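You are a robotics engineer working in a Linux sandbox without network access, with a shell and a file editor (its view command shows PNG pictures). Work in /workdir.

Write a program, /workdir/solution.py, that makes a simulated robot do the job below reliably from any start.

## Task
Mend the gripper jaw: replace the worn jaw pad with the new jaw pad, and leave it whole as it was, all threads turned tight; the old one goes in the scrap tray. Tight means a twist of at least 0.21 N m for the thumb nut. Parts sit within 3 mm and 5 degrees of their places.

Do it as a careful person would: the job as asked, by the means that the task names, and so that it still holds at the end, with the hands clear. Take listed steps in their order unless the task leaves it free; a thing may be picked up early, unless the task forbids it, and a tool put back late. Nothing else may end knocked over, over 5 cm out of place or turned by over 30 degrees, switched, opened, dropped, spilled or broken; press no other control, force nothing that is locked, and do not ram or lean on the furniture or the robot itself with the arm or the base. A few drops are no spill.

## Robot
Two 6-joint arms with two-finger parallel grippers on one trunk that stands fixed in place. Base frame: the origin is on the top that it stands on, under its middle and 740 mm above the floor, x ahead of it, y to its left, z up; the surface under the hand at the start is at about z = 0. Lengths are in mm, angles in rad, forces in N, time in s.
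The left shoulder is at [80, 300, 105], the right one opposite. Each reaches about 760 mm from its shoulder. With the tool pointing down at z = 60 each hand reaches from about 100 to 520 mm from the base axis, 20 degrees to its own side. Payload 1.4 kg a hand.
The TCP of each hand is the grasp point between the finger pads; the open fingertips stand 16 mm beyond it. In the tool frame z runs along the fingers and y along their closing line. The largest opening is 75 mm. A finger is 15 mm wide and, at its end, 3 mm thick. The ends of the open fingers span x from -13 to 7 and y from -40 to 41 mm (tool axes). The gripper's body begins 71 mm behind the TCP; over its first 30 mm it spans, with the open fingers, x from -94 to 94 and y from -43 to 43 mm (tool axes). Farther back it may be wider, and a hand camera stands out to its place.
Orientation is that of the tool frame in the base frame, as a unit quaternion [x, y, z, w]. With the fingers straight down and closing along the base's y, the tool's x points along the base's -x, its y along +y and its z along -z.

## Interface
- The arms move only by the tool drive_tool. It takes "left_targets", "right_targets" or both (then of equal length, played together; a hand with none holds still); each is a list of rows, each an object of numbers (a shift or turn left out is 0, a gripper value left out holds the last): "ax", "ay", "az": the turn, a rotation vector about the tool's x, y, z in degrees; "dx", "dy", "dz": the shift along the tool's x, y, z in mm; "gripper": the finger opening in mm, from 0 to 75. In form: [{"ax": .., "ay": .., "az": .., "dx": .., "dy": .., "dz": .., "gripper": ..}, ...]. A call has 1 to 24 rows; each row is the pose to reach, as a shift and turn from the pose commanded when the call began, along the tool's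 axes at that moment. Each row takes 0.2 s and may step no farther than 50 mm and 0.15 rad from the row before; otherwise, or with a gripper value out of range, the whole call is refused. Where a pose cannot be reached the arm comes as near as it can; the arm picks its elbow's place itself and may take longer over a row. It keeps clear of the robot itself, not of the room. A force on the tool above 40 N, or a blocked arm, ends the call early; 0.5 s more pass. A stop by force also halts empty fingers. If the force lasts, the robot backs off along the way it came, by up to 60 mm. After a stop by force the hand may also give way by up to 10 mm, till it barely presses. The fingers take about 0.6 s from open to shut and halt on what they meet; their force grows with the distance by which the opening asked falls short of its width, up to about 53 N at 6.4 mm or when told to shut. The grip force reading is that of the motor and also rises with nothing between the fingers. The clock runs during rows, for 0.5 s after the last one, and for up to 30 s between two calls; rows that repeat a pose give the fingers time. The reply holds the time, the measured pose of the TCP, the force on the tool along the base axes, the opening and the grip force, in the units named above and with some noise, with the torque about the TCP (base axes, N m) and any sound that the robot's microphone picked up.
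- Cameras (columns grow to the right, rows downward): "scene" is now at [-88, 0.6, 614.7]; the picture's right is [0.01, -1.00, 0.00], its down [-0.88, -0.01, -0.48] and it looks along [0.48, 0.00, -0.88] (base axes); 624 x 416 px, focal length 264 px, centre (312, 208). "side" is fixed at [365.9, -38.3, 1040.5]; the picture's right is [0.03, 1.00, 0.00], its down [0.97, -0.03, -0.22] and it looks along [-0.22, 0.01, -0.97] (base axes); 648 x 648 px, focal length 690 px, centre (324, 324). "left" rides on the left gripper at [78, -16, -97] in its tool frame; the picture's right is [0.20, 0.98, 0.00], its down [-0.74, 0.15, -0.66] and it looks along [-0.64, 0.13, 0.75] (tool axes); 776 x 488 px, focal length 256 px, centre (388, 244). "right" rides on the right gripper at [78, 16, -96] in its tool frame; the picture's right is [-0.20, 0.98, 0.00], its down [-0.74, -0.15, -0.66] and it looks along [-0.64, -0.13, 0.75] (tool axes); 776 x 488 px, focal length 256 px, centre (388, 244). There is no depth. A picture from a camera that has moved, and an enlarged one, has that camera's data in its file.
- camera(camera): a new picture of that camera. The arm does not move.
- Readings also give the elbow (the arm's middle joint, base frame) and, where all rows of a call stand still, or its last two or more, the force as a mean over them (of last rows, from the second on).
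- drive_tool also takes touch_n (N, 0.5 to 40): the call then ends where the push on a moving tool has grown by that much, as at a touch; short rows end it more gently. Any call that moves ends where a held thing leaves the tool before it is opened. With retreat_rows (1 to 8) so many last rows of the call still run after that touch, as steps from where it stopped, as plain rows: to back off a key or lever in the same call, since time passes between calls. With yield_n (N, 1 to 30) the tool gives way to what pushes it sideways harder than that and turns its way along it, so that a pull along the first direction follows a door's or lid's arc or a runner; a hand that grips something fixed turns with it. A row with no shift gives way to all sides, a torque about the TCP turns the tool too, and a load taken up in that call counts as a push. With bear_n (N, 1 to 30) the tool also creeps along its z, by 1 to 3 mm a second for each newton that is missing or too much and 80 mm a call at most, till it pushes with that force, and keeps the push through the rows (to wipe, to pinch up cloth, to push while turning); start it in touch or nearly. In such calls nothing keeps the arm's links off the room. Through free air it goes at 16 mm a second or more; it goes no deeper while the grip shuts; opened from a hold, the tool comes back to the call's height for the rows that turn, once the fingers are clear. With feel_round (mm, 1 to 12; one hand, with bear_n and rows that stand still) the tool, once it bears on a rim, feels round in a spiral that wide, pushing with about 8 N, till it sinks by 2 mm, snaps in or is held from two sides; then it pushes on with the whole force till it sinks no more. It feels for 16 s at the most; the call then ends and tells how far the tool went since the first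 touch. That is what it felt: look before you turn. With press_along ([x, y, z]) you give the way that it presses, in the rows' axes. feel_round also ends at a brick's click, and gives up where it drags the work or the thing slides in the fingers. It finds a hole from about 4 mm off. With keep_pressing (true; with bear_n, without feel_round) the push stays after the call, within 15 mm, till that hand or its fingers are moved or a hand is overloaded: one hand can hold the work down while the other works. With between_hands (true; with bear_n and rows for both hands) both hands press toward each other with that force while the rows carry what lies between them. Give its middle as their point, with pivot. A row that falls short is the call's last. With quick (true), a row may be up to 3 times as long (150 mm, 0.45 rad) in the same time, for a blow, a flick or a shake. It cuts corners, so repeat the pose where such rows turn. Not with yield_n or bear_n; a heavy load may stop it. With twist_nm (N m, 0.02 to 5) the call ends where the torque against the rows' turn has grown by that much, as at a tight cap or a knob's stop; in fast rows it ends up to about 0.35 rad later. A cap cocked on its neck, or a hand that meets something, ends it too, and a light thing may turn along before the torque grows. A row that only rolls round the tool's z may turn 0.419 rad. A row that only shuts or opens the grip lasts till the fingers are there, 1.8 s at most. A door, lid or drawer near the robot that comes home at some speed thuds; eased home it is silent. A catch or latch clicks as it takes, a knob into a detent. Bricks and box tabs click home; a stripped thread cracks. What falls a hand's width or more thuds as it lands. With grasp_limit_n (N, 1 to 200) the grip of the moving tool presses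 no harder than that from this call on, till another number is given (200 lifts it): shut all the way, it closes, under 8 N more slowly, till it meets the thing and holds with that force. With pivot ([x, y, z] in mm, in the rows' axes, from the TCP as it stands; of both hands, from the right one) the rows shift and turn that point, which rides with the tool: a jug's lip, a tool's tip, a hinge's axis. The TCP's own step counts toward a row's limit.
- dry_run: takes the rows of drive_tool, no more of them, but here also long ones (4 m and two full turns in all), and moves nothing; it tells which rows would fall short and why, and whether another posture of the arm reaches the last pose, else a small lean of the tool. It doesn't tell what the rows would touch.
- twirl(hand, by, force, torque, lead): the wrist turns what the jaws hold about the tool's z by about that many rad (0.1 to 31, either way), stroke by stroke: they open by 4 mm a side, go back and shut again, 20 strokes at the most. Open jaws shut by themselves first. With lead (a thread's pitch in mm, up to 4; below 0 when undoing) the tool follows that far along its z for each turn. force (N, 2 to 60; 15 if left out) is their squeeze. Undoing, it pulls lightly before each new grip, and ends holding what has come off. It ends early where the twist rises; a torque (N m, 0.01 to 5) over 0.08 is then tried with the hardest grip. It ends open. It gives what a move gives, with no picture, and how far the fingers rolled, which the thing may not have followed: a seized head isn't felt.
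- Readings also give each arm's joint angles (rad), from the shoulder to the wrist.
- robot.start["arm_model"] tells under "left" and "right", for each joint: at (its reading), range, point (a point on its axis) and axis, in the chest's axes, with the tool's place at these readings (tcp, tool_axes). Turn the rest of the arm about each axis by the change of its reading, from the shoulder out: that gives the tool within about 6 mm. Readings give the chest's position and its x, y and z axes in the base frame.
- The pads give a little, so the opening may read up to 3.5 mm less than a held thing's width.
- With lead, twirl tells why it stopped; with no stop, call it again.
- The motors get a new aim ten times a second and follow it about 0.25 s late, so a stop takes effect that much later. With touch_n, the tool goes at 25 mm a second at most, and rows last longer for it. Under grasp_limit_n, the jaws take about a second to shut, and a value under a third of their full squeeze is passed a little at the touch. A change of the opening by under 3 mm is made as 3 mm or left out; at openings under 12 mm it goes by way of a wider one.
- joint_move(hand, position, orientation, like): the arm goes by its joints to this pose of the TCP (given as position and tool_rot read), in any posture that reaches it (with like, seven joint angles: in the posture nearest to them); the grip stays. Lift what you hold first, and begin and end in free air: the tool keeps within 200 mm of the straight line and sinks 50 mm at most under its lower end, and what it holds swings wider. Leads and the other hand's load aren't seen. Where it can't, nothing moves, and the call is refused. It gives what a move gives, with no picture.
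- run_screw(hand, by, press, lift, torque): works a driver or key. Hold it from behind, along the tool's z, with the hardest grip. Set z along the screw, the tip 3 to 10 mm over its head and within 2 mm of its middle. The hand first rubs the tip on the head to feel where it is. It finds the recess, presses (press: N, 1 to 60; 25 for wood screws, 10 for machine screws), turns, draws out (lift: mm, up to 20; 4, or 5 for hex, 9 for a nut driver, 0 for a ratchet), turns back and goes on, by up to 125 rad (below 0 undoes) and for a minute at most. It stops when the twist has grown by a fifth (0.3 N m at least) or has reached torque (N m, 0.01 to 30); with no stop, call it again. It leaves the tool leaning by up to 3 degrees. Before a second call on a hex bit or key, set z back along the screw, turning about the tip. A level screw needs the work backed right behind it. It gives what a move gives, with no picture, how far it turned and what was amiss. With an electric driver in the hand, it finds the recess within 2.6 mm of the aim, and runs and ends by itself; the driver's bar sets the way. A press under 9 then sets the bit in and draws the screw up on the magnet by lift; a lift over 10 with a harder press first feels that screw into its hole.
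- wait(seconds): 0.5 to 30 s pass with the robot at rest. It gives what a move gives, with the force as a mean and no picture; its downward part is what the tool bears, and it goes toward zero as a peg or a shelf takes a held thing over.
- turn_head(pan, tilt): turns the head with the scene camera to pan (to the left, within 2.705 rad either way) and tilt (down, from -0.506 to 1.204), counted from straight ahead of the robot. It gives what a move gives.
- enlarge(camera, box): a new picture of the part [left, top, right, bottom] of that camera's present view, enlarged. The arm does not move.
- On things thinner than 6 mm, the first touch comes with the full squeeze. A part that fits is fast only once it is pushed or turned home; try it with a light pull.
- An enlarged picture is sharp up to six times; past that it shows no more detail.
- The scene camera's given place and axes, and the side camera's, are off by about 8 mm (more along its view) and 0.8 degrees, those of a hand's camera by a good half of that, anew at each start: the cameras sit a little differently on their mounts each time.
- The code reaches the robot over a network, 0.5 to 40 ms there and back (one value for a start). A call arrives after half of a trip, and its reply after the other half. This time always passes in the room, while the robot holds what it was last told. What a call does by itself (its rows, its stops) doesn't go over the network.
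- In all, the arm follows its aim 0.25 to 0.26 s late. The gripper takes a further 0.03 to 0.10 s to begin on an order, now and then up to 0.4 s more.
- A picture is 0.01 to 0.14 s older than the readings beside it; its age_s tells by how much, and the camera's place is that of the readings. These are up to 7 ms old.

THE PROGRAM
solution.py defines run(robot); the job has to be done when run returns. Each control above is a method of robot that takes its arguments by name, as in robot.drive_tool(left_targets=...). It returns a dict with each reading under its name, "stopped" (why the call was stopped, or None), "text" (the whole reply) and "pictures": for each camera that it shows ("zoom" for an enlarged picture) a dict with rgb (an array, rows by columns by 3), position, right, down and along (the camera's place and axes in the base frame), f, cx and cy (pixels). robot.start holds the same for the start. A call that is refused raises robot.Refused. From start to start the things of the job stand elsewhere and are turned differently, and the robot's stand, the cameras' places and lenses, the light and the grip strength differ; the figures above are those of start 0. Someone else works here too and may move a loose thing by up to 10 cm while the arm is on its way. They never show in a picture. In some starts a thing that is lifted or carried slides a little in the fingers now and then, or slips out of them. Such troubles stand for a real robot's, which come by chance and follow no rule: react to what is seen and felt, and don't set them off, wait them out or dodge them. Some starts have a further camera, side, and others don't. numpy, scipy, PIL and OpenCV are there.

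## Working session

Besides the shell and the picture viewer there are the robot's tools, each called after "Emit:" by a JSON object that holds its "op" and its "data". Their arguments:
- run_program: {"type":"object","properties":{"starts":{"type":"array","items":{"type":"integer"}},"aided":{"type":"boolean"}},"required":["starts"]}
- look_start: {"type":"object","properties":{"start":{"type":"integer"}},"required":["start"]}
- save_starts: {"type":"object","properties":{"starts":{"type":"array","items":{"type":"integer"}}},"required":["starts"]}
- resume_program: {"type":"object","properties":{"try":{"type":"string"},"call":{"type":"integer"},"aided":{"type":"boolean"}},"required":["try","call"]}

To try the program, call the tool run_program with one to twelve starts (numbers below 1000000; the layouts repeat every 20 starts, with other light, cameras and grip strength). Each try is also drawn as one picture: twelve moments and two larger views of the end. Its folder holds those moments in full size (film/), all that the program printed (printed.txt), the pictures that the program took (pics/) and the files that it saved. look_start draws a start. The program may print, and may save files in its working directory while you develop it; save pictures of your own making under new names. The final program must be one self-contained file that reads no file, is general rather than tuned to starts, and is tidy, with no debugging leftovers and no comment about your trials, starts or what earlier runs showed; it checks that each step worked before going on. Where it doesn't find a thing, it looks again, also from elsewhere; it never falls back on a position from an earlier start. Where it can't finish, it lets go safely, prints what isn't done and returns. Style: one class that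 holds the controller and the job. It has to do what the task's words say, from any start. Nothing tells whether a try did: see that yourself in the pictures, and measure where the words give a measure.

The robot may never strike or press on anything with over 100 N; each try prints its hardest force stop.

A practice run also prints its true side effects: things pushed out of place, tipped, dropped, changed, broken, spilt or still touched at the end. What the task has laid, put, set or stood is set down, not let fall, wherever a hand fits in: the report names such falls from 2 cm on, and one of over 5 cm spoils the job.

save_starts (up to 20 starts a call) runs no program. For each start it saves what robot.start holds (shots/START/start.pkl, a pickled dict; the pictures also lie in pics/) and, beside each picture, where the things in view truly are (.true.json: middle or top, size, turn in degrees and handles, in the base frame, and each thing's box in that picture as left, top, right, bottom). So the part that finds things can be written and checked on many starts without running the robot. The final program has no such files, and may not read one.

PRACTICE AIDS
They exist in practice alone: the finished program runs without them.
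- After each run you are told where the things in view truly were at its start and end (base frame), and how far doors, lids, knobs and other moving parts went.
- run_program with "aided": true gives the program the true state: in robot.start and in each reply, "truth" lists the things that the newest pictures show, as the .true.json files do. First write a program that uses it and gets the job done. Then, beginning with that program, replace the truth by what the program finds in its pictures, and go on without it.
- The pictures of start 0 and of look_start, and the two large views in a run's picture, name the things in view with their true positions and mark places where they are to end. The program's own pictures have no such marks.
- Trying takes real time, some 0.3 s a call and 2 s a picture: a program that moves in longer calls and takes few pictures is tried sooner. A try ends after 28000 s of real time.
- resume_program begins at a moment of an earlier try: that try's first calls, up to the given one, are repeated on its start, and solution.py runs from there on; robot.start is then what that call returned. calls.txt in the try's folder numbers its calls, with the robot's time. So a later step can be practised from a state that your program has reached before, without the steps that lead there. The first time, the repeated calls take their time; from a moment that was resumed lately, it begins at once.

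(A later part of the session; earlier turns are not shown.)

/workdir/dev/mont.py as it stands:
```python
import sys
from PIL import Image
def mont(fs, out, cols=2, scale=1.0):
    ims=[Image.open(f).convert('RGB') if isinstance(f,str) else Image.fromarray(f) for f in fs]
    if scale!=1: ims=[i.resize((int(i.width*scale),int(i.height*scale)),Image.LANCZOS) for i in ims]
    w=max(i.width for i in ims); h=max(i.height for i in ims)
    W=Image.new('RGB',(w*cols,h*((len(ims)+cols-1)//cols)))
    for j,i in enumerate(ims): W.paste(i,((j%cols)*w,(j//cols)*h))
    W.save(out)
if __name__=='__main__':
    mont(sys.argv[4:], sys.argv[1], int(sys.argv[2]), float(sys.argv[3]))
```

```bash
cd /workdir/dev/src; cat e_seeing*; 
```

```text
    # ---- Seeing

    def place(self, name):
        """Where a thing is, lying or held."""
        if name in self.lying:
            return self.lying[name]
        return next(self.holding(hand) for hand in self.held if self.held[hand][0] == name)

    def corners(self, name):
        return carry(self.place(name), THINGS[name].points)

    def seat(self, name):
        return self.lying['fixture'] @ pose(SEATS[name])

    def solids(self, name, at):
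        if 'pad' not in name:
            return THINGS[name].shapes
        squeezed = [self.width(hand) + 0.25 for hand in self.held if self.held[hand][0] == name]
        return pad_shapes(THINGS[name].paint, np.clip(min(squeezed + [30]), 28.5, 30), self.is_home(name, at))

    def bodies(self):
        names = list(self.lying) + [name for name, _ in self.held.values()]
        return {name: (self.solids(name, self.place(name)), self.place(name)) for name in names}

    def relief(self, *without):
        """A map of the heights of the robot's feet and of the lying things, but for the named ones."""
        feet = [drum(0, 0, 20, (0, 500), 'black'), drum(0, 0, 50, (0, 30), 'black')]
        for x, y in map(self.base, HANDS):
            feet += [block((x - 40, x + 40), (y - 105, y + 105), (0, 5), 'black'), drum(x, y, 40, (0, 100), 'black')]
        solids = [shape['points'] for shape in feet]
        solids += [carry(at, shape['points']) for name, at in self.lying.items() if name not in without
                   for shape in THINGS[name].shapes]
        heights = np.zeros(MAP_SIZE, np.float32)
        for points in sorted(solids, key=lambda points: points[:, 2].max()):
            cover(heights, points, points[:, 2].max())
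        return heights

    def place_camera(self, camera, pictures):
        for picture in pictures:
            picture['hands'] = {hand: (finger_shapes(self.width(hand)), self.tool(hand)) for hand in HANDS}
            picture['pose'] = (self.tool(camera) @ self.mount[camera] if camera in HANDS
                               else self.head_error @ camera_pose(picture))
        return pictures

    def snap(self, camera):
        return self.place_camera(camera, [dulled(self.call('camera', camera=camera)['pictures'][camera])])[0]

    def zoom(self, camera, whole, points):
        """An enlarged picture of the part of a view that holds these points."""
        ahead = carry(inverse(whole['pose']), points)
        ahead[:, 2] = np.maximum(ahead[:, 2], 20)
        size = np.array(whole['rgb'].shape[1::-1])
        pixels = np.clip(project(whole, ahead), 0, size)
        half = size / 2 * np.clip(((np.ptp(pixels, axis=0) + 24) / size).max(), 1 / 6, 0.7)
        middle = np.clip((pixels.min(0) + pixels.max(0)) / 2, half, size - half)
        box = np.r_[middle - half, middle + half].round().astype(int).tolist()
        close = self.call('enlarge', camera=camera, box=box)['pictures']['zoom']
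        return dict(dulled(close), pose=whole['pose'], hands=whole['hands'])

    def calibrate(self, hand):
        """Finds how the camera sits on the hand, from the outline of the fingers."""
        for bearing in (50, 70, 30):
            self.rest(hand, bearing)
            whole, tool = self.snap(hand), self.tool(hand)
            fingers = finger_shapes(self.width(hand))
            close = self.zoom(hand, whole, carry(tool, np.vstack([shape['points'] for shape in fingers[1:5:2]])))
            motion, share, _ = fit([whole, close], {hand: (fingers, tool)}, [hand], whole['pose'],
                                   (5, 5, 5, 0.005, 0.005, 0.005))
            if share > 0.8:
                self.mount[hand] = inverse(motion @ tool) @ whole['pose']
                return
        raise RuntimeError(f'the {hand} camera does not show its fingers clearly')

    def register(self, camera, pictures):
        """Corrects the camera's place by where its pictures show the fixture."""
        if camera not in HANDS:
            eye = pictures[0]['pose']
            motion, share, _ = fit(pictures, self.bodies(), ['fixture'], eye, (6, 6, 10, 0.008, 0.008, 0.012))
            if share > 0.5:
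                self.head_error = inverse(motion) @ self.head_error
            self.place_camera(camera, pictures)
            return share > 0.5
        tool, effect = self.tool(camera), self.chain(camera, self.joints(camera))[2]
        doubt = self.doubt[camera] + np.diag(np.r_[np.zeros(11), PLAY ** 2])
        expected = effect @ doubt @ effect.T
        for leeway in (2, 4):
            motion, share, noise = fit(pictures, self.bodies(), ['fixture'], pose(tool[:3, 3]),
                                       leeway * np.sqrt(np.diag(expected)))
            if share > 0.68:
                gain = doubt @ effect.T @ inverse(expected + noise)
                self.error[camera] = self.error[camera] + gain @ gap(tool, inverse(motion) @ tool)
                self.doubt[camera] = doubt - gain @ effect @ doubt
                self.place_camera(camera, pictures)
                break
        return share > 0.68

    def look(self, camera, name, margin=0):
        """A whole and an enlarged picture of a thing, placed by the fixture as far as it shows."""
        whole = self.snap(camera)
        points = np.vstack([self.corners(name) + step * margin for step in (*np.eye(3), *-np.eye(3))])
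        pictures = [whole, self.zoom(camera, whole, points)]
        self.register(camera, pictures)
        return pictures

    def match(self, name, pictures, guesses):
        """Fits a thing from one guess of pose and leeway after another; returns the best share and pose."""
        fits = []
        for at, sigma in guesses:
            motion, share, _ = fit(pictures, {**self.bodies(), name: (self.solids(name, at), at)}, [name], at, sigma)
            fits.append((share, motion @ at))
            if share > 0.8:
                break
        return max(fits, key=lambda option: option[0])

    def refit(self, name, pictures, sigma=NEAR, least=0.55):
        """Measures anew where a lying thing is; tells whether it was seen there."""
        share, at = self.match(name, pictures, [(self.lying[name], sigma)])
        if share > least:
            self.lying[name] = at
        return share > least

    def may_hold(self, name, points):
        """Which points of a top view may belong to a thing: none on the robot, the leaflet or the thing's twin."""
        if 'leaflet' not in self.lying:
            return points[..., 0] < 400
        x, y, _ = np.moveaxis(carry(inverse(self.lying['leaflet']), points), -1, 0)
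        allowed = ((x < 10) | (np.abs(y) > 240 + x)) & (points[..., 0] > 0)
        if name == 'frame':
            allowed &= lookup(self.relief(*self.lying), points) == 0
        for other, at in self.lying.items():
            if other != name and THINGS[other] is THINGS[name]:
                allowed &= np.linalg.norm((points - at[:3, 3])[..., :2], axis=-1) > 22 + at[2, 3] * 0.8
        return allowed

    def sightings(self, name, whole):
        """The level poses at which a picture shows a patch like a thing's."""
        kind = THINGS[name]
        middle = pose(-(kind.points.min(0) + kind.points.max(0)) / 2 * [1, 1, 0])
        return [at @ middle for at in candidates(whole, kind, lambda points: self.may_hold(name, points))]

    def note_bare(self):
        """Notes where the head sees the bare table."""
        points, paints = top_view(self.snap('scene'), 0)
        table = cv2.medianBlur((paints == PAINT['table']).astype(np.uint8), 5)
        self.bare[tuple(cells(points[table > 0]).T)] = 1

    def locate_leaflet(self):
        """Finds the foot of the leaflet behind the fixture; if none shows, that room is kept clear."""
        def behind(points):
            x, y, _ = np.moveaxis(carry(inverse(self.lying['fixture']), points), -1, 0)
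            return (x > 90) & (np.abs(y) < 200)

        feet = [at for at in candidates(self.snap('scene'), THINGS['leaflet'], behind) if abs(heading(at)) < 35]
        self.lying['leaflet'] = feet[0] @ pose((-20, 0, 0)) if feet else self.lying['fixture'] @ pose((100, 0, 0))

    def search(self, name, camera):
        """Seeks a thing that stands on the table where it was, and then in all that a camera shows of the work area."""
        kind, whole, best = THINGS[name], self.snap(camera), 0.45
        for at in ([self.lying[name]] if name in self.lying else []) + self.sightings(name, whole):
            if best < 0.8 and shows(whole, carry(at, kind.points)):
                pictures = [self.zoom(camera, whole, carry(at, kind.points))]
                for sigma in ((9, 9, 10 if name == 'fixture' else 4, 0.015, 0.015, 0.08), NEAR):
                    share, at = self.match(name, pictures, [(at, sigma)])
                if share > best:
                    eye, sight = whole['pose'][:3, 3], at[:3, 3] - whole['pose'][:3, 3]
                    best, self.lying[name] = share, pose(eye - sight * eye[2] / sight[2]) @ spin(heading(at))
        return best > 0.45

    def viewpoints(self, point):
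        """The nearest hand, and poses from which its camera sees a point from different sides."""
        hand = min(HANDS, key=lambda hand: np.linalg.norm(self.base(hand) - point[:2]))
        leaflet = self.lying['leaflet']
        point = carry(leaflet, np.minimum(carry(inverse(leaflet), point), (-40, np.inf, np.inf)))
        out = np.maximum(point[:2], (170, -np.inf)) - self.base(hand)
        middle = self.base(hand) + out / np.linalg.norm(out) * np.clip(np.linalg.norm(out), 240, 450)
        eyes = [downward((*middle, 125), self.bearing(hand, middle) + 180 + roll) @ pose((45, 0, 0))
                for roll in (-90, 0, 90)]
        return hand, [eye for eye in eyes if self.ease(hand, eye) > 0]

    def weigh(self, name, views, at, sigma):
        """Fits a thing to the hand's views at once; returns how well it then fits each view, and its pose."""
        at = self.match(name, sum(views[1:], []), [(at, sigma)])[1]
        return np.mean([self.match(name, pictures, [(at, SHIFTED)])[0] for pictures in views]), at

    def examine(self, name, guess):
        """Looks at a place from the head and from several sides; tells whether a thing lies there, any way up."""
        hand, eyes = self.viewpoints(guess[:3, 3])
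        if not eyes:
            return False
        kind, former, relief = THINGS[name], self.lying.pop(name), self.relief(name)
        others, views, silhouettes = self.bodies(), [], []
        known = [(at, sigma) for at, sigma in ((self.seat(name), SEATED), (former, NEAR))
                 if np.linalg.norm(gap(at, guess)[:2]) < 70]
        for camera, eye in [('scene', None)] + [(hand, eye) for eye in eyes]:
            self.lying[name] = guess
            if camera == hand:
                self.use(hand)
                self.cruise(hand, eye, gripper=75)
            views.append(self.look(camera, name, margin=35))
            silhouettes.append(silhouette(views[-1][1], others, kind.paint))
            poses = likely_poses(silhouettes, relief, kind, carry(guess, kind.core))
            if poses[0][0] > 0.4 and np.linalg.norm(gap(poses[0][1], guess)[:2]) < 70:
                guess = poses[0][1]
            elif camera == hand and not known:
                break
        self.use(None)
        fits = [(0.55, former)] + [self.weigh(name, views, *option) for option in known]
        for _, at in poses[:4]:
            share, at = self.weigh(name, views, at, ASKEW)
            hovering = abs(headroom(cv2.erode(relief, np.ones((5, 5))), carry(at, kind.wire)))
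            fits.append((share - np.clip(hovering / 25 - 0.1, 0.02, 0.15), at))
        merit, at = max(fits, key=lambda option: option[0])
        self.lying[name] = relabelled(name, at, former)
        return merit > 0.55

    def trace(self, name, camera):
        """Seeks a part that may have tumbled, wherever a camera shows its paint and where it was, nearest first."""
        self.use(None)
        former = self.lying[name]
        places = self.sightings(name, self.snap(camera)) + [former]
        places.sort(key=lambda at: 60 if at is former else np.linalg.norm(gap(at, former)[:2]))
        return any(self.examine(name, at) for at in places)

    def find(self, name, seek):
        """Seeks a thing from the head and from the hands, with the arms in different places."""
        for bearing in (None, 50, 85, 0):
            for hand in HANDS:
                if bearing is not None and hand not in self.held:
                    self.rest(hand, bearing)
            if any(seek(name, camera) for camera in ('scene', *HANDS)):
                return
        raise RuntimeError(f'the {name} was not found')

    def is_there(self, name):
        """Whether the head sees a part where it was."""
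        former = self.lying[name]
        share, at = self.match(name, self.look('scene', name), [(former, NEAR)])
        return share > 0.5 and np.linalg.norm(gap(former, at)[:2]) < 8

    def review(self, names):
        """Sees whether these things still lie where they did, and seeks the others; returns those not seen."""
        self.use(None)
        return [name for name in names if not (self.search(name, 'scene') if name == 'tray'
                                               else self.is_there(name) or self.trace(name, 'scene'))]

    def anchor(self):
        """Looks at the fixture from each hand; an offset that both arms share is one of the fixture's place."""
        for hand in HANDS:
            for roll in (SWEEP, -SWEEP):
                self.cruise(hand, self.on_stud(hand, CRUISE - NUT_HOLD, roll), gripper=self.span[hand] + SPARE_WIDTH)
                self.look(hand, 'fixture')
            self.note_bare()
            self.rest(hand)
        shared = np.zeros(len(ERROR))
        shared[8:10] = np.mean([self.error[hand][8:10] for hand in HANDS], axis=0)
        self.error = {hand: error - shared for hand, error in self.error.items()}
        self.lying = {name: pose(-shared[8:11]) @ at for name, at in self.lying.items()}
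        self.head_error = pose(-shared[8:11]) @ self.head_error

    def survey(self):
        for hand in HANDS:
            tool = self.tool(hand)
            self.line(hand, pose((270, tool[1, 3], 115), tool[:3, :3]))
        for hand in HANDS:
            self.calibrate(hand)
        self.call('turn_head', pan=0, tilt=1.1)
        self.find('fixture', self.search)
        self.lying.update({name: self.seat(name) for name in SEATS if name != 'new pad'})
        self.look('scene', 'fixture')
        self.anchor()
        self.note_bare()
        self.locate_leaflet()
        self.find('tray', self.search)
        self.find('new pad', self.search)
```

```bash
cd /workdir/dev/src; cat f_handling*; 
```

```text
    # ---- Handling

    def comfort(self, hand, tool):
        """How easily the hand comes down to a pose; it likes its roll in the middle of the range."""
        ease = min(self.ease(hand, tool), self.ease(hand, raised(tool, 35)) + 0.05, 0.35)
        return ease + 0.01 * np.cos(np.radians(heading(tool) - self.bearing(hand, tool[:3, 3]) - 180))

    def facing(self, hand, name, at, grasp):
        """Of the poses that look alike for a thing, the one that the hand reaches most easily, and how easily.

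        The frame goes back the way round that it was, if it can."""
        cap = 0.05 if name == 'frame' and self.is_home(name, at) else 1
        return max(((at @ spin(turn), min(self.comfort(hand, at @ spin(turn) @ grasp), cap if turn else 1))
                    for turn in THINGS[name].turns), key=lambda option: option[1])

    def grasps(self, name):
        """The ways to grip a thing from above as it lies, each as deep as the things around it allow:
        their cost, the tool's pose in the thing's frame, and the width between the fingers."""
        kind, relief = THINGS[name], cv2.dilate(self.relief(name), np.ones((5, 5)))
        at = raised(self.lying[name], max(0, -self.corners(name)[:, 2].min()))
        backs = np.arange(0, kind.spare + 1, 2)
        for grip, turn, shift, lean in product(kind.grips, kind.turns, kind.shifts, kind.leans):
            grasp = grasp_of(kind, grip, turn, shift, lean)
            tool = at @ grasp
            if slant(tool) < 50:
                room = headroom(relief, carry(tool, hand_points(grip[2] + SPARE_WIDTH))
                                - backs[:, None, None] * tool[:3, 2])
                costs = backs / 150 + np.maximum(0, 2 - room) / 12
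                if costs.min() < 0.8:
                    yield (costs.min() + abs(wrap(lean)) / 300 + abs(shift) / 100 + abs(tool[2, 1]) / 4,
                           grasp @ pose((0, 0, -backs[costs.argmin()])), grip[2])

    def plan(self, name, goal):
        """The best hands and grasps for a thing, first those that also reach its goal; the more has gone
        wrong, the more the choice is varied."""
        at, options, random = self.lying[name], [], np.random.default_rng(self.tries)
        for (cost, grasp, span), hand in product(self.grasps(name), HANDS):
            ease = self.comfort(hand, at @ grasp)
            if ease > -0.1:
                onward = (0 if not is_plain(name, grasp) else 1 if goal is None
                          else max(0, self.facing(hand, name, goal, grasp)[1]))
                merit = (min(ease, onward, 0.32) + min(ease, 0.12) + ease / 100 - cost
                         - np.linalg.norm(self.base(hand) - at[:2, 3]) / 50000)
                options.append((merit + random.normal(0, 0.002 * self.tries ** 2), hand, grasp, span))
        return [option[1:] for option in sorted(options, key=lambda option: -option[0])[:30]]

    def free_spots(self, name, rest, yaws, hands):
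        """The clear places within these hands' range for a thing that rests this way; first come those that are
        near its seat, but roomy and well away from the robot."""
        floor = cv2.dilate(self.bare, np.ones((9, 9))) * (self.relief(name) == 0)
        clear = cv2.distanceTransform(floor, cv2.DIST_L2, 5)
        near = carry(self.lying['fixture'], (-95, 2 * SEATS[name][1], 0))
        places = np.array(list(product(np.arange(100, 450, 10), np.arange(-440, 441, 20), [0])))
        for base in map(self.base, hands):
            places = places[np.abs(np.linalg.norm(places[:, :2] - base, axis=1) - 310) < 170]
        away = np.min([np.linalg.norm(places[:, :2] - post, axis=1) for post in (0, *map(self.base, HANDS))], axis=0)
        remote, spots = np.linalg.norm(places - near, axis=1) + 3 * np.maximum(0, 180 - away), []
        for yaw in yaws:
            room = lookup(clear, carry(spin(yaw) @ rest, THINGS[name].wire) + places[:, None]).min(1)
            cost = remote + abs(wrap(yaw)) / 2 + 6 * np.maximum(0, 35 - room)
            spots += [(cost[i], yaw, i) for i in np.flatnonzero(room > 12)]
        return [pose(places[i]) @ spin(yaw) @ rest for _, yaw, i in sorted(spots)]

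    def obstacles(self, without):
        """A map of the heights of what stands on the table, with a margin round it."""
        heights = cv2.dilate(self.relief(without), np.ones((13, 13)))
        return np.where(heights > 0, heights + 5, -np.inf)

    def is_handy(self, hand, tool, obstacles, least):
        """Whether the open hand has room at a pose, and reaches it with this ease."""
        return (headroom(obstacles, carry(tool, hand_points(self.span[hand] + SPARE_WIDTH))) > 0
                and self.comfort(hand, tool) > least)

    def take_hold(self, hand, name):
        self.held[hand] = (name, inverse(self.tool(hand)) @ self.lying.pop(name))

    def holding(self, hand):
        return self.tool(hand) @ self.held[hand][1]

    def check_hold(self, hand):
        """Measures anew how the thing sits in the fingers: midway between them, but it may have slid."""
        name, offset = self.held[hand]
        if not self.gripped(hand):
            raise RuntimeError(f'the {name} has slipped out of the fingers')
        self.held[hand] = (name, squared(offset))
        pictures = self.look(hand, name)
        at = self.holding(hand)
        share, at = self.match(name, pictures, [(raised(at, -sag), (0.4, slide, slide, slide / 50, 0.003, 0.003))
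                                                for sag, slide in ((0, 2.5), (5, 7))])
        if share > 0.55:
            self.held[hand] = (name, inverse(self.tool(hand)) @ at)

    def approach(self, hand, name, grasp, margin):
        """Brings the open fingers round a thing, looking at it on the way."""
        seated = self.is_home(name, self.lying[name])
        if not self.cruise(hand, self.over(hand, self.lying[name] @ grasp @ pose((0, 0, -22)))):
            raise RuntimeError(f'the way to the {name} was cut short')
        for back, sigma in ((22, WIDE), (0, NEAR), (0, NEAR)):
            if not self.refit(name, self.look(hand, name), SEATED if seated else sigma):
                raise RuntimeError(f'the {name} is not where it was')
            goal = self.lying[name] @ grasp @ pose((0, 0, -back))
            if back and not seated and not self.reaches(hand, self.lying[name] @ grasp, margin / 2):
                raise RuntimeError(f'the {name} lies too near the robot for this grip')
            if not self.settle(hand, goal, 1 + back / 10, 3, touch_n=20):
                if back or np.linalg.norm(gap(self.tool(hand), goal)[:3]) > 7:
                    raise RuntimeError(f'something is in the way to the {name}')
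                return self.unload(hand)

    def pick(self, name, goal):
        """Grips a lying thing; returns the hand that holds it."""
        for margin, (hand, grasp, span) in product((10, 5, 0), self.plan(name, goal)):
            self.use(hand)
            self.span[hand] = span
            if abs(self.width(hand) - span - SPARE_WIDTH) > 3:
                self.release(hand)
            if self.reaches(hand, self.lying[name] @ grasp, margin):
                break
        else:
            raise RuntimeError(f'the {name} is out of reach')
        self.approach(hand, name, grasp, margin)
        self.grip(hand, 0, THINGS[name].squeeze)
        for back in (2, 4):
            if self.width(hand) > span and not self.gripped(hand):
                self.release(hand)
                self.settle(hand, self.lying[name] @ grasp @ pose((0, 0, -back)), 0.7)
                self.grip(hand, 0, THINGS[name].squeeze)
        if name == 'frame' and self.gripped(hand):
            self.deepen(hand)
        if not self.gripped(hand):
            raise RuntimeError(f'the fingers missed the {name}')
        self.take_hold(hand, name)
        return hand

    def deepen(self, hand):
        """Slides the fingers down the sides of a flat thing till their tips stand on what it lies on."""
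        self.grip(hand, self.width(hand) + 4)
        self.line(hand, self.tool(hand) @ pose((0, 0, 7)))
        self.grip(hand, 0)

    def bring(self, hand, goal):
        """Carries the held thing over its goal; returns the goal as the hand will meet it."""
        name, offset = self.held[hand]
        goal = self.facing(hand, name, goal, inverse(offset))[0]
        if not self.cruise(hand, self.over(hand, goal @ inverse(offset))):
            raise RuntimeError(f'the way with the {name} was cut short')
        return goal

    def hover(self, hand, goal, within, tries):
        """Brings the held thing to a pose by sight."""
        for _ in range(tries):
            self.check_hold(hand)
            miss = gap(self.holding(hand), goal)
            if np.linalg.norm(miss[:3] * [1, 1, 0.4]) < within and np.degrees(np.linalg.norm(miss[3:])) < within:
                break
            if not self.settle(hand, goal @ inverse(self.held[hand][1]), within * 0.7, touch_n=15):
                raise RuntimeError(f'the {self.held[hand][0]} was stopped on its way down')

    def let_go(self, hand):
        self.unload(hand)
        name = self.held[hand][0]
        self.lying[name] = self.holding(hand)
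        del self.held[hand]
        self.release(hand)

    def set_down(self, hand, goal):
        """Lowers the held thing till the table or the tray bears it, and lets go."""
        name = self.held[hand][0]
        self.hover(hand, raised(goal, 14), 3, 3)
        self.press(hand, 3)
        if self.holding(hand)[2, 3] > goal[2, 3] + 6 or not self.gripped(hand):
            raise RuntimeError(f'the {name} did not come down on its place')
        self.let_go(hand)

    def lay_aside(self, hand, goal):
        """Sets the held thing on the table, where a hand can take it on to its goal."""
        name, offset = self.held[hand]
        grasps = {hand: inverse(offset)}
        if goal is not None:
            plain = grasp_of(THINGS[name], THINGS[name].grips[0])
            grasps.setdefault(max(HANDS, key=lambda other: self.facing(other, name, goal, plain)[1]), plain)
        spots = self.free_spots(name, np.eye(4), (0,) if THINGS[name] is NUT else (0, 30, -30, 60, -60, 90), grasps)
        obstacles = self.obstacles(name)
        for least, spot in product((0.3, 0.15), spots):
            if all(self.is_handy(other, self.facing(other, name, spot, grasp)[0] @ grasp, obstacles, least)
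                   for other, grasp in grasps.items()):
                return self.set_down(hand, self.bring(hand, spot))
        raise RuntimeError(f'there is no room to lay the {name} aside')

    def turn_up(self, hand):
        """Lays a thing that is held askew on the table, as nearly upright as the hand can slant.

        Where that is not far enough, the place must let the hand take it again from the other side."""
        name, offset = self.held[hand]
        kind, grasp = THINGS[name], inverse(offset)
        axis = grasp[:3, 1] if kind is NUT else np.array([0, 1, 0])
        angle = np.degrees(np.arctan2(np.cross((0, 0, 1), grasp[:3, 2]) @ axis, -grasp[2, 2]))
        points = hand_points(self.span[hand] + SPARE_WIDTH)
        for lean in np.sign(angle) * np.arange(min(abs(angle), 58), 0, -2):
            rest = pose(turn=axis * np.radians(angle - lean))
            rest = raised(rest, -carry(rest, kind.points)[:, 2].min())
            if carry(rest @ grasp, points[points[:, 2] < -30])[:, 2].min() > 2:
                break
        again = pose(kind.core, axis * np.radians(2 * lean)) @ pose(-kind.core) @ grasp
        tools = [grasp, again] if kind is NUT and tilt(rest) > 20 else [grasp]
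        obstacles = self.obstacles(name)
        for spot in self.free_spots(name, rest, range(-180, 180, 30), [hand]):
            if (all(self.is_handy(hand, spot @ tool, obstacles, 0.15) for tool in tools)
                    and self.reaches(hand, spot @ grasp, 10)):
                break
        else:
            raise RuntimeError(f'there is no room to turn the {name} over')
        if not (self.cruise(hand, self.over(hand, spot @ grasp))
                and self.settle(hand, raised(spot @ grasp, 14), 2, touch_n=15)):
            raise RuntimeError(f'the way with the {name} was cut short')
        self.press(hand, 3)
        self.let_go(hand)
        tool = self.tool(hand)
        self.line(hand, pose(tool[:3, 2] * (-45, -45, -45 if kind is NUT else -4)) @ tool, stride=8)

    def discard(self, hand, goal):
        """Sets the held thing down in the tray, which it looks at from above."""
        turn = inverse(goal) @ self.bring(hand, goal)
        if not self.refit('tray', self.look(hand, 'tray'), WIDE):
            raise RuntimeError('the tray is not where it was')
        self.set_down(hand, self.destination(self.held[hand][0], 'in the tray') @ turn)

    def is_home(self, name, at):
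        miss = carry(inverse(self.seat(name)), at[:3, 3])
        return np.abs(miss[:2]).max() < THINGS[name].play[0] and miss[2] < THINGS[name].play[1] and tilt(at) < 12

    def insert(self, hand, goal):
        """Fits the held thing on its seat, feeling round where it meets a rim, or else lays it aside."""
        name = self.held[hand][0]
        goal = self.bring(hand, goal)
        above = raised(goal, THINGS[name].rim + 5)
        for _ in range(4):
            self.hover(hand, above, 1.1, 4)
            for options in ({}, {'feel_round': 5}):
                self.press(hand, 5, **options)
                self.check_hold(hand)
                if self.is_home(name, self.holding(hand)):
                    self.let_go(hand)
                    self.lying[name] = raised(goal, max(0, self.lying[name][2, 3] - goal[2, 3] - 3))
                    return
            self.unload(hand)
            self.rise(hand, (above @ inverse(self.held[hand][1]))[2, 3] + 3, touch_n=15)
        self.lay_aside(hand, goal)
```

```bash
cd /workdir/dev/src; cat g_nuts* h_job*; cat ../shim.py ../x14.py ../x18.py ../spots.py
```

```text
    # ---- The thumb nuts

    def on_stud(self, side, height, roll):
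        """The tool's pose for a nut at this height of a stud, rolled from the middle of its range."""
        point = carry(self.lying['fixture'], (0, STUD[side], height + NUT_HOLD))
        return downward(point, self.bearing(side, point) + 180 + roll)

    def roll(self, side):
        tool = self.tool(side)
        return wrap(heading(tool) - self.bearing(side, tool[:3, 3]) - 180)

    def twist(self, side):
        return self.now[side + '_moment'][2]

    def nut_height(self, side):
        """Looks at a nut on its stud and tells how high it is."""
        name = side + ' nut'
        pictures = self.look(side, name)
        self.lying[name] = raised(self.seat(name), self.lying[name][2, 3] - FRAME_TOP)
        for leeway in (1.5, 6):
            if self.refit(name, pictures, (0.7, 0.7, leeway, 0.01, 0.01, 0.001)):
                return self.lying[name][2, 3]
        raise RuntimeError(f'the {name} is not seen on its stud')

    def stroke(self, side, height, to, lead=PITCH, **options):
        """Rolls the hand about a stud, following its thread."""
        roll = self.roll(side)
        turns = np.linspace(0, to - roll, 2 + int(abs(to - roll) / 8.3))[1:]
        return self.follow(side, [self.on_stud(side, height + lead * turn / 360, roll + turn) for turn in turns],
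                           **options)

    def grip_nut(self, side, roll):
        """Takes a new grip on a nut on its stud, at this roll; tells how high the nut is."""
        name = side + ' nut'
        height, self.span[side] = self.lying[name][2, 3], NUT_SPAN
        self.release(side)
        if np.linalg.norm(gap(self.tool(side), self.on_stud(side, height, 0))[:3]) < 8:
            self.stroke(side, height, roll, lead=0)
        elif not self.cruise(side, self.over(side, self.on_stud(side, height, roll))):
            raise RuntimeError(f'the way to the {name} was cut short')
        for _ in range(3):
            height = self.nut_height(side)
            goal = self.on_stud(side, height, roll)
            miss = np.linalg.norm(gap(self.tool(side), goal)[:3])
            self.settle(side, goal, 1, 3)
            if miss < 8:
                break
        self.grip(side, 0)
        if not self.gripped(side):
            raise RuntimeError(f'the fingers missed the {name}')
        return height

    def unscrew(self, side):
        """Undoes a nut stroke by stroke, till a light pull lifts it off."""
        name = side + ' nut'
        for _ in range(24):
            height = self.grip_nut(side, -SWEEP)
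            self.stroke(side, height, SWEEP)
            if height > THREAD_START - 1.5 and self.gripped(side):
                start = self.tool(side)
                self.line(side, raised(start, 12), stride=2, touch_n=9)
                if self.tool(side)[2, 3] > start[2, 3] + 6 and self.gripped(side):
                    self.lying[name] = self.tool(side) @ inverse(downward((0, 0, NUT_HOLD), 90))
                    self.take_hold(side, name)
                    return
                self.line(side, start)
        raise RuntimeError(f'the {name} does not come off')

    def run_down(self, side):
        """Turns a nut down its stud till it meets the frame, and notes the twist that is read while it runs free."""
        drags = []
        for _ in range(24):
            height = self.grip_nut(side, SWEEP)
            push = {'bear_n': 2} if height > THREAD_START - 2 else {}
            if not self.stroke(side, height, -SWEEP, twist_nm=0.2, **push):
                drags.append(self.twist(side))
            elif height < FRAME_TOP + 2:
                self.release(side)
                self.drag[side] = np.median(drags) if drags else self.drag.get(side, 0.1)
                return
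        raise RuntimeError(f'the {side} nut does not run down its stud')

    def tighten(self, side):
        """Turns a nut on in small steps, reading the twist at rest, till it is well above the one asked for."""
        name, firmest = side + ' nut', 0
        for _ in range(4):
            if self.grip_nut(side, SWEEP) > FRAME_TOP + 2.5:
                raise RuntimeError(f'the {name} is not down on the frame')
            while firmest < FIRM and self.gripped(side) and self.roll(side) > -SWEEP:
                self.rows(side, [spin(5 if firmest < TIGHT else 2.5)] * 5)
                firmest = max(firmest, self.twist(side) - self.drag[side])
            self.release(side)
            if firmest >= FIRM:
                break
        if firmest < TIGHT + 0.05:
            raise RuntimeError(f'the {name} does not get tight')
        print(f'The {name} bears {firmest:.2f} N m.')

    # ---- The job

    def is_done(self, name, state):
        if name not in self.lying:
            return False
        at, core = self.lying[name], THINGS[name].core
        in_tray = (np.abs(carry(inverse(self.lying['tray']) @ at, core)) < (45, 75, 30)).all()
        return {'on the table': carry(at, core)[2] < core[2] + 6 and not in_tray, 'in the tray': in_tray,
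                'home': self.is_home(name, at)}.get(state, (name, state) in self.turned)

    def steps_left(self):
        """What is still to be done, in its order: the things and the states that they are to be in."""
        clearing = (CLEARING if not self.is_done('new pad', 'home')
                    else CLEARING[:2] if not self.is_done('frame', 'home') else [])
        return [step for step in clearing + MENDING if not self.is_done(*step)]

    def destination(self, name, state):
        if state == 'in the tray':
            return self.lying['tray'] @ pose((0, 0, TRAY_FLOOR))
        return self.seat(name) if state == 'home' else None

    def take(self, name, goal):
        """Takes a thing up; a nut on a stud is undone first."""
        self.turned = {step for step in self.turned if step[0] != name}
        if THINGS[name] is NUT and self.is_home(name, self.lying[name]):
            hand = name.split()[0]
            self.use(hand)
            self.unscrew(hand)
        else:
            hand = self.pick(name, goal)
        self.rise(hand, self.carrying_height(hand))

    def move(self, name, state):
        """Takes a thing to the table, the tray or its seat, or as far toward it as one grip allows."""
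        goal = self.destination(name, state)
        if not self.held:
            self.take(name, goal)
        hand, = self.held
        self.use(hand)
        if slant(self.held[hand][1]) > 35:
            self.turn_up(hand)
            return self.find(name, self.trace)
        self.check_hold(hand)
        grasp = inverse(self.held[hand][1])
        if goal is None or not is_plain(name, grasp) or self.facing(hand, name, goal, grasp)[1] <= 0:
            self.lay_aside(hand, goal)
        else:
            (self.insert if state == 'home' else self.discard)(hand, goal)
        self.rise(hand, self.tool(hand)[2, 3] + 30)
        if not self.refit(name, self.look(hand, name), least=0.4 if state == 'in the tray' else 0.55):
            raise RuntimeError(f'the {name} is not where it was put')

    def turn(self, name, state):
        side = name.split()[0]
        self.use(side)
        (self.run_down if state == 'run down' else self.tighten)(side)
        self.turned.add((name, state))

    def draw_back(self):
        """Takes the working hand out of the way, with what it still holds."""
        hand = self.active
        if hand in self.held and not self.gripped(hand):
            at = self.holding(hand)
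            self.lying[self.held.pop(hand)[0]] = raised(at, -at[2, 3])
        if hand is not None:
            self.unload(hand)
            if hand not in self.held:
                self.release(hand)
                if self.width(hand) < self.span[hand] + SPARE_WIDTH - 4:
                    self.grip(hand, max(0, self.width(hand) - 4))
            self.rise(hand, self.carrying_height(hand), touch_n=15)
            self.rest(hand)

    def recover(self, name):
        """Finds out anew where everything is, after a mishap with a thing."""
        self.draw_back()
        self.review(['tray'])
        if not self.held:
            self.find(name, self.trace)
            self.review([other for other in SEATS if other != name])

    def mend(self):
        """Does step after step, and whatever a mishap has undone, till a last look finds nothing amiss."""
        self.survey()
        for _ in range(60):
            if not self.steps_left():
                self.draw_back()
                unseen = self.review(['tray', *SEATS])
                if unseen:
                    raise RuntimeError(f'the {unseen[0]} is not seen in the last look')
                if not self.steps_left():
                    return
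            name, state = self.steps_left()[0]
            try:
                (self.turn if state in ('run down', 'snug', 'tight') else self.move)(name, state)
            except RuntimeError as mishap:
                print(f'Mishap: {mishap}.')
                self.recover(name)
            self.tries = 0 if self.is_done(name, state) else self.tries + 1
            if self.tries > 12:
                break
        raise RuntimeError('the job makes no headway')

    def give_up(self):
        """Sets down what is still held, and takes the hands away."""
        self.draw_back()
        for hand in list(self.held):
            try:
                self.lay_aside(hand, None)
            except RuntimeError:
                self.press(hand, 3)
                self.let_go(hand)
            self.rest(hand)

    def work(self):
        try:
            self.mend()
            print('The jaw is mended.')
        except RuntimeError as reason:
            with suppress(RuntimeError):
                self.give_up()
            steps = self.steps_left() if 'new pad' in self.bodies() else MENDING
            print(f'Stopped: {reason}. Not done:', '; '.join(f'{name} {state}' for name, state in steps))


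def run(robot):
    Mender(robot).work()


# ======== development shim ========
import pickle, time, sys, traceback, os
np.set_printoptions(precision=2, suppress=True, linewidth=190)
_fit = fit; _likely = likely_poses; _sil = silhouette
_log = open('log.txt', 'w', buffering=1)
def log(*a): print(*a, file=_log)
TRUE = {'frame': 'clamp frame', 'worn pad': 'worn jaw pad', 'new pad': 'new jaw pad', 'left nut': 'thumb nut', 'right nut': 'thumb nut', 'tray': 'scrap tray'}
DEV = None; QUIET = False
def pack(p):
    return {k: (cv2.imencode('.jpg', v, [1, 96])[1] if k == 'rgb' else {h: (DEV.width(h), x[1]) for h, x in v.items()} if k == 'hands' else v) for k, v in p.items() if k != 'blurred'}
def centre(name, at): return carry(at, (0, 0, 13 if 'pad' in name else THINGS[name].points[:, 2].max() / 2))
def fit(pictures, bodies, moving, frame, sigma):
    m, sh, db = _fit(pictures, bodies, moving, frame, sigma)
    if QUIET: return m, sh, db
    e = gap(frame, m @ frame); at = m @ bodies[moving[0]][1]
    extra = ''
    if moving[0] in TRUE and DEV:
        c = centre(moving[0], at)
        extra = f' centre {c} tilt {tilt(at):.0f} {np.degrees(at[:2,2])} yaw {heading(at):.1f} {DEV.truth(moving[0], c)}'
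    log(f'      [{DEV.n}:{DEV.k}] {sys._getframe(2).f_code.co_name} fit {moving[0]} share {sh:.2f} moved {e[:3]} {np.degrees(e[3:])}{extra}')
    if DEV.keep and (DEV.keep > 1 or moving[0] != 'fixture'):
        pickle.dump(([pack(p) for p in pictures], {k: (v[1], DEV.width(k) if k in HANDS else None) for k, v in bodies.items()}, moving, frame, sigma, m, sh, DEV.tr),
                    open(f'fit_{DEV.n:04d}_{DEV.k}_{moving[0].replace(" ", "_")}.pkl', 'wb'))
    DEV.k += 1
    return m, sh, db
def likely_poses(silhouettes, relief, kind, near):
    t = time.process_time(); r = _likely(silhouettes, relief, kind, near)
    log(f'      likely {time.process_time()-t:.1f}s near {near}', ' | '.join(f'{sc:.2f} {carry(at, kind.core).round()} t{tilt(at):.0f}' for sc, at in r))
    return r
class Dev(Mender):
    keep = 1; drops = {}; chance = 0
    def __init__(s, robot, state=None):
        global DEV
        DEV = s; s.n = 0; s.k = 0; s.tr = None; s.views = []; s.rng = np.random.default_rng(int(abs(robot.start['left_position'][0]) * 1000 + abs(robot.start['right_position'][2]) * 10)); s.dropped = {}
        if state:
            s.__dict__.update(pickle.load(open(state, 'rb'))); s.robot = robot
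            if 'left_position' in robot.start: s.now = robot.start
        else: super().__init__(robot)
    def truth(s, name, c=None):
        t = s.tr; t = t['things'] if isinstance(t, dict) else t
        l = [(x['centre'], x['yaw'], x['tilt']) for x in t or [] if x['name'] == TRUE[name]]
        if c is not None and l: l = min(l, key=lambda x: np.linalg.norm(np.array(x[0]) - c))
        return f'TRUE {l}' if l else ''
    def call(s, control, **kw):
        s.n += 1; s.k = 0
        r = super().call(control, **kw)
        if r.get('truth'): s.tr = r['truth']
        if control not in ('camera', 'enlarge'):
            h = 'left' if 'left_targets' in kw else 'right' if 'right_targets' in kw else kw.get('hand', s.active or 'left')
            rows = kw.get(h + '_targets', []); opt = {k: v for k, v in kw.items() if not k.endswith('_targets')}
            if rows and 'gripper' in rows[-1]: opt['g'] = rows[-1]['gripper']
            ex = ' | '.join(l[:150] for l in r['text'].split('\n') if l and not l.startswith(('left_', 'right_', 'chest', 'head', 't:', 'left joints', 'right joints')))
            if 'left_position' in r:
                t = s.tool(h); fr = sys._getframe(1); names = []
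                while fr and len(names) < 4:
                    if fr.f_code.co_name not in ('rows', 'follow', 'call', '<genexpr>', '<lambda>'): names.append(fr.f_code.co_name)
                    fr = fr.f_back
                log(f'{s.n} t{r["t"]:.0f} {"<".join(names[:3])} {h[0]} x{len(rows)} {opt or ""} at {t[:3,3]} yaw {heading(t):.0f} sl {slant(t):.0f} F {r[h+"_force"]} M {r[h+"_moment"]} w {r[h+"_gripper_width"]} {ex}')
            else: log(s.n, control, ex)
        return r
    def mark(s, tag):
        d = {k: v for k, v in s.__dict__.items() if k not in ('robot', 'views')}; d['now'] = dict(s.now, pictures=None)
        pickle.dump(d, open(f'state_{s.n}.pkl', 'wb')); log(f'#### {tag} at call {s.n}')
    def move(s, name, state):
        s.mark(f'move {name} {state}'); return super().move(name, state)
    def turn(s, name, state):
        s.mark(f'turn {name} {state}'); super().turn(name, state); log('>>>> drag', s.drag)
    def approach(s, hand, name, grasp, margin):
        t = s.lying[name] @ grasp
        log(f'>>>> grasp {name} {hand} margin {margin} span {s.span[hand]} at {grasp[:3,3]} slant {slant(grasp):.0f} tool slant {slant(t):.0f} z {t[:3,2]} ease {s.comfort(hand, t):.2f}')
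        return super().approach(hand, name, grasp, margin)
    def recover(s, name):
        log('!!!! mishap', name, sys.exc_info()[1]); s.mark('mishap')
        super().recover(name)
    def examine(s, name, guess):
        s.views = []; lying = dict(s.lying); r = super().examine(name, guess); at = s.lying[name]; c = centre(name, at)
        log(f'>>>> examine [{s.n}] {name} {r} guess {guess[:2,3].round()} centre {c} tilt {tilt(at):.0f} yaw {heading(at):.0f} {s.truth(name, c)}')
        pickle.dump((name, guess, lying, s.views, r, at, s.tr), open(f'exam_{s.n:04d}.pkl', 'wb')); return r
    def look(s, camera, name, margin=0):
        r = super().look(camera, name, margin)
        if margin: s.views.append([pack(p) for p in r])
        return r
    def weigh(s, name, views, at, sigma):
        global QUIET
        QUIET = True; r = super().weigh(name, views, at, sigma); QUIET = False
        log(f'      weigh {sigma[:3]} {r[0]:.2f} {centre(name, r[1])} t{tilt(r[1]):.0f}'); return r
    def anchor(s):
        a = s.lying['fixture'][:2, 3].copy(); super().anchor(); log('>>>> anchor', a, s.lying['fixture'][:2, 3], s.truth('frame'), s.error['left'][8:10])
    def review(s, names):
        r = super().review(names); log('>>>> review', names, 'unseen', r); return r
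    rolled = 0; abut = 0; short = False; limit = 1e9
    def steps_left(s):
        if s.now['t'] > s.limit: raise TimeoutError('time limit')
        return [x for x in super().steps_left() if not (s.short and x[1] in ('run down', 'snug', 'tight'))]
    def turn_up(s, hand):
        log('>>>> turn_up', s.held[hand][0], f'grasp slant {slant(s.held[hand][1]):.0f}'); super().turn_up(hand)
    def bring(s, hand, goal):
        name, offset = s.held[hand]
        if name == 'frame' and s.abut:
            s.abut -= 1; fx = s.lying['fixture']
            at = fx @ pose((-75, s.rng.uniform(-20, 20), 0)); s.set_down(hand, super().bring(hand, at))
            raise RuntimeError('TEST ABUT')
        if s.dropped.get(name, 0) < s.drops.get(name, 0) and s.rng.random() < s.chance:
            s.dropped[name] = s.dropped.get(name, 0) + 1
            path = s.route(hand, s.over(hand, s.facing(hand, name, goal, inverse(offset))[0] @ inverse(offset)))[:20]
            k = s.rng.integers(len(path)); rows = []
            if 'pad' in name and s.rolled:
                s.rolled -= 1; s.follow(hand, path[:k // 2 + 1]); t = s.tool(hand)
                opts = [raised(t, 15) @ pose(turn=(np.radians(d), 0, 0)) for d in (100, -100, 85, -85)]
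                g = max(opts, key=lambda g: (s.ease(hand, g) > 0, -np.linalg.norm(carry(g, (0, 0, -150))[:2] - s.base(hand))))
                s.line(hand, g); s.grip(hand, 75); s.line(hand, raised(t, 15)); raise RuntimeError('TEST ROLLED DROP')
            for i, st in enumerate(s.steps(hand, path[:k + 2])):
                rows.append(dict(zip(('dx', 'dy', 'dz', 'ax', 'ay', 'az'), np.r_[st[:3, 3], np.degrees(rotvec(st))].tolist()), **({'gripper': 75} if i >= k - 1 else {})))
            try: s.call('drive_tool', **{hand + '_targets': rows})
            except RuntimeError: s.grip(hand, 75)
            raise RuntimeError(f'TEST DROP at row {k} of {len(path)}')
        return super().bring(hand, goal)
def run(robot):
    s=Dev(robot)
    try: s.work()
    except Exception: log(traceback.format_exc()); raise
    log('END', s.tr)
def run(robot):
    K = int(os.getcwd().split('start')[-1]); s = Dev(robot); s.short = True; s.limit = 1900; s.chance = 0.9
    if K % 4 == 0: s.drops = {'new pad': 2}; s.rolled = 2
    if K % 4 == 1: s.drops = {'left nut': 1, 'right nut': 2}; s.chance = 0.6
    if K % 4 == 2: s.drops = {'frame': 1, 'left nut': 1}; s.abut = 1
    if K % 4 == 3: s.drops = {'worn pad': 2, 'right nut': 1}; s.rolled = 1
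    try: s.work()
    except TimeoutError: log('TIME LIMIT')
    except Exception: log(traceback.format_exc()); raise
    log('END', s.tr)
import pickle,json,glob,time,sys
from core import *
from mont import mont
np.set_printoptions(precision=2, suppress=True, linewidth=170)
class R: pass
def setup(k):
    r=R(); r.start=pickle.load(open(f'/workdir/shots/{k}/start.pkl','rb')); m=Mender(r)
    t=json.load(open(glob.glob(f'/workdir/shots/{k}/pics/*scene.true.json')[0])); t=t['things'] if isinstance(t,dict) else t
    T={x['name']:x for x in t}
    m.lying['fixture']=pose((*T['clamp frame']['centre'][:2],0))
    m.lying.update({n:m.seat(n) for n in SEATS})
    m.lying['tray']=pose((*T['scrap tray']['centre'][:2],0)); m.lying['new pad']=pose((*T['new jaw pad']['centre'][:2],0))@spin(T['new jaw pad']['yaw']-90)
    p=dict(r.start['pictures']['scene']); m.place_camera('scene',[p]); m.snap=lambda c:p; m.locate_leaflet()
    m.bare[100:100+int(m.lying["fixture"][0,3])+330,700-520:700+520]=1
    m.bring=lambda hand,goal:m.facing(hand,m.held[hand][0],goal,inverse(m.held[hand][1]))[0]
    def sd(hand,goal): m.lying[m.held.pop(hand)[0]]=goal
    m.set_down=sd
    return m
def desc(g): return f"g{g[1,3]:.0f},{g[2,3]:.0f} s{slant(g):.0f}"
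if __name__=='__main__':
  for k in map(int,sys.argv[1:]):
    m=setup(k); out=[]; t0=time.time()
    for n in ('left nut','right nut','frame'):
        if n=='frame': hand,g,sp=m.plan(n,None)[0]
        else: hand,g=n.split()[0],downward((0,0,20),90)
        del m.lying[n]; m.held[hand]=(n,inverse(g)); m.lay_aside(hand,None); s=m.lying[n]; out.append(f'{hand[0]} {s[:2,3]} {heading(s):.0f} e{m.facing(hand,n,s,g)[1]:.2f}')
    for n,w in (('worn pad','in the tray'),('new pad','home'),('frame','home'),('left nut','home'),('right nut','home')):
        goal=m.destination(n,w); hand,g,sp=m.plan(n,goal)[0]; out.append(f'{n[0]}:{hand[0]} {desc(g)} e{m.comfort(hand,m.lying[n]@g):.2f}/{m.facing(hand,n,goal,g)[1]:.2f}'); m.lying[n]=goal
    print(k,m.lying['fixture'][:2,3],m.lying['leaflet'][:2,3],' | '.join(out),f'{time.time()-t0:.0f}s')
```

```bash
cd /workdir/runs; for k in 205 212; do echo == $k; grep -E '>>>>|!!!!|####' 034_start$k/log.txt | cut -c1-230 | head -40; done
```

```text
== 205
>>>> anchor [257.24  86.27] [242.73  68.02] TRUE [([250.0, 70.0, 38.0], -90.0, 0)] [ 8.48 -0.63]
#### move left nut on the table at call 39
#### move right nut on the table at call 158
#### move frame on the table at call 285
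>>>> grasp frame left margin 10 span 52 at [-0.  0. 19.] slant 0 tool slant 0 z [ 0. -0. -1.] ease 0.36
#### move worn pad in the tray at call 328
>>>> grasp worn pad right margin 10 span 29 at [ 0.   -3.93 23.81] slant 20 tool slant 20 z [ 0.    0.34 -0.94] ease 0.32
!!!! mishap worn pad the worn pad is not where it was put
#### mishap at call 367
>>>> review ['tray'] unseen []
>>>> examine [386] worn pad True guess [ 255. -219.] centre [ 251.03 -221.71   20.27] tilt 1 yaw -0 TRUE ([262.0, -219.0, 17.0], -90.0, 0)
>>>> review ['new pad', 'frame', 'left nut', 'right nut'] unseen []
#### move new pad home at call 394
!!!! mishap new pad the new pad is out of reach
#### mishap at call 428
>>>> review ['tray'] unseen []
>>>> examine [449] new pad True guess [ 60. 159.] centre [ 64.21 163.8   14.24] tilt 0 yaw -70 TRUE ([72.0, 165.0, 13.0], -160.0, 0)
>>>> review ['worn pad', 'frame', 'left nut', 'right nut'] unseen []
#### move new pad home at call 457
!!!! mishap new pad the new pad is out of reach
#### mishap at call 479
>>>> review ['tray'] unseen []
>>>> examine [499] new pad True guess [ 60. 159.] centre [ 64.19 163.97  13.73] tilt 1 yaw -70 TRUE ([72.0, 165.0, 13.0], -160.0, 0)
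>>>> review ['worn pad', 'frame', 'left nut', 'right nut'] unseen []
#### move new pad home at call 507
!!!! mishap new pad the new pad is out of reach
#### mishap at call 526
>>>> review ['tray'] unseen []
>>>> examine [546] new pad True guess [ 60. 162.] centre [ 64.04 163.97  13.66] tilt 1 yaw -70 TRUE ([72.0, 165.0, 13.0], -160.0, 0)
>>>> review ['worn pad', 'frame', 'left nut', 'right nut'] unseen []
#### move new pad home at call 554
!!!! mishap new pad the new pad is out of reach
#### mishap at call 573
>>>> review ['tray'] unseen []
>>>> examine [593] new pad True guess [ 60. 159.] centre [ 64.09 163.9   13.55] tilt 1 yaw -70 TRUE ([72.0, 165.0, 13.0], -160.0, 0)
>>>> review ['worn pad', 'frame', 'left nut', 'right nut'] unseen []
#### move new pad home at call 601
!!!! mishap new pad the new pad is out of reach
#### mishap at call 620
>>>> review ['tray'] unseen []
== 212
>>>> anchor [299.84  17.84] [298.72  14.98] TRUE [([300.0, 20.0, 38.0], -90.0, 0)] [-1.22 -1.32]
#### move left nut on the table at call 41
#### move right nut on the table at call 154
#### move frame on the table at call 316
>>>> grasp frame left margin 10 span 52 at [-0.  0. 19.] slant 0 tool slant 0 z [ 0. -0. -1.] ease 0.29
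#### move worn pad in the tray at call 353
>>>> grasp worn pad right margin 10 span 29 at [ 0.   -2.   24.33] slant 10 tool slant 10 z [ 0.    0.17 -0.98] ease 0.36
#### move new pad home at call 387
>>>> grasp new pad left margin 10 span 29 at [-0.   0.  22.5] slant 0 tool slant 0 z [ 0.  0. -1.] ease 0.36
!!!! mishap new pad TEST ROLLED DROP
#### mishap at call 410
>>>> review ['tray'] unseen []
>>>> examine [429] new pad True guess [232. 127.] centre [ 86.2  124.87  12.43] tilt 1 yaw -12 TRUE ([88.0, 129.0, 13.0], -102.0, 0)
>>>> review ['worn pad', 'frame', 'left nut', 'right nut'] unseen []
#### move new pad home at call 437
!!!! mishap new pad the new pad is out of reach
#### mishap at call 437
>>>> review ['tray'] unseen []
>>>> examine [455] new pad True guess [ 84. 123.] centre [ 86.74 124.82  13.13] tilt 0 yaw -12 TRUE ([88.0, 129.0, 13.0], -102.0, 0)
>>>> review ['worn pad', 'frame', 'left nut', 'right nut'] unseen []
#### move new pad home at call 463
!!!! mishap new pad the new pad is out of reach
#### mishap at call 463
>>>> review ['tray'] unseen []
>>>> examine [480] new pad True guess [ 84. 120.] centre [ 86.87 124.92  12.41] tilt 1 yaw -12 TRUE ([88.0, 129.0, 13.0], -102.0, 0)
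>>>> review ['worn pad', 'frame', 'left nut', 'right nut'] unseen []
#### move new pad home at call 488
!!!! mishap new pad the new pad is out of reach
#### mishap at call 488
>>>> review ['tray'] unseen []
>>>> examine [506] new pad True guess [ 84. 123.] centre [ 86.99 124.63  12.08] tilt 1 yaw -12 TRUE ([88.0, 129.0, 13.0], -102.0, 0)
>>>> review ['worn pad', 'frame', 'left nut', 'right nut'] unseen []
#### move new pad home at call 514
!!!! mishap new pad the new pad is out of reach
#### mishap at call 518
>>>> review ['tray'] unseen []
>>>> examine [537] new pad True guess [ 84. 123.] centre [ 86.73 124.56  11.75] tilt 1 yaw -12 TRUE ([88.0, 129.0, 13.0], -102.0, 0)
>>>> review ['worn pad', 'frame', 'left nut', 'right nut'] unseen []
#### move new pad home at call 545
!!!! mishap new pad the new pad is out of reach
```

```bash
cd /workdir/dev; time python spots.py 5 12 0 7
```

```text
5 [250.  70.] [361.44 112.84] l [240. 300.] 30 e0.35 | r [ 150. -120.] 120 e0.36 | l [250. 400.] 120 e0.36 | w:r g-2,24 s10 e0.30/0.35 | n:l g-3,22 s20 e0.17/0.09 | f:l g0,19 s0 e0.36/0.36 | l:l g0,20 s0 e0.35/0.36 | r:r g0,20 s0 e0.36/0.34 22s
12 [300.  20.] [493.44  28.16] l [270. 220.] 60 e0.36 | r [ 200. -160.] 120 e0.36 | l [440. 160.] 0 e0.35 | w:r g-2,24 s10 e0.36/0.35 | n:l g-0,22 s0 e0.36/0.29 | f:l g0,19 s0 e0.35/0.29 | l:l g0,20 s0 e0.36/0.35 | r:r g0,20 s0 e0.36/0.35 25s
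0 [250. -30.] [343.11   3.91] l [150. 140.] 60 e0.36 | r [ 150. -140.] 120 e0.36 | r [ 380. -360.] 180 e0.35 | w:r g-0,22 s0 e0.36/0.35 | n:l g-2,22 s10 e0.36/0.34 | f:r g-0,19 s0 e0.35/0.36 | l:l g0,20 s0 e0.36/0.35 | r:r g0,20 s0 e0.36/0.36 11s
7 [200.  70.] [421.11 129.91] l [240. 280.] 120 e0.36 | r [ 110. -120.] 90 e0.31 | l [350.  60.] 0 e0.36 | w:r g-0,22 s0 e0.16/0.35 | n:l g-2,22 s10 e0.36/0.27 | f:l g0,19 s0 e0.36/0.31 | l:l g0,20 s0 e0.36/0.36 | r:r g0,20 s0 e0.31/0.35 9s
real	1m10.032s
user	1m9.689s
sys	0m0.325s
```

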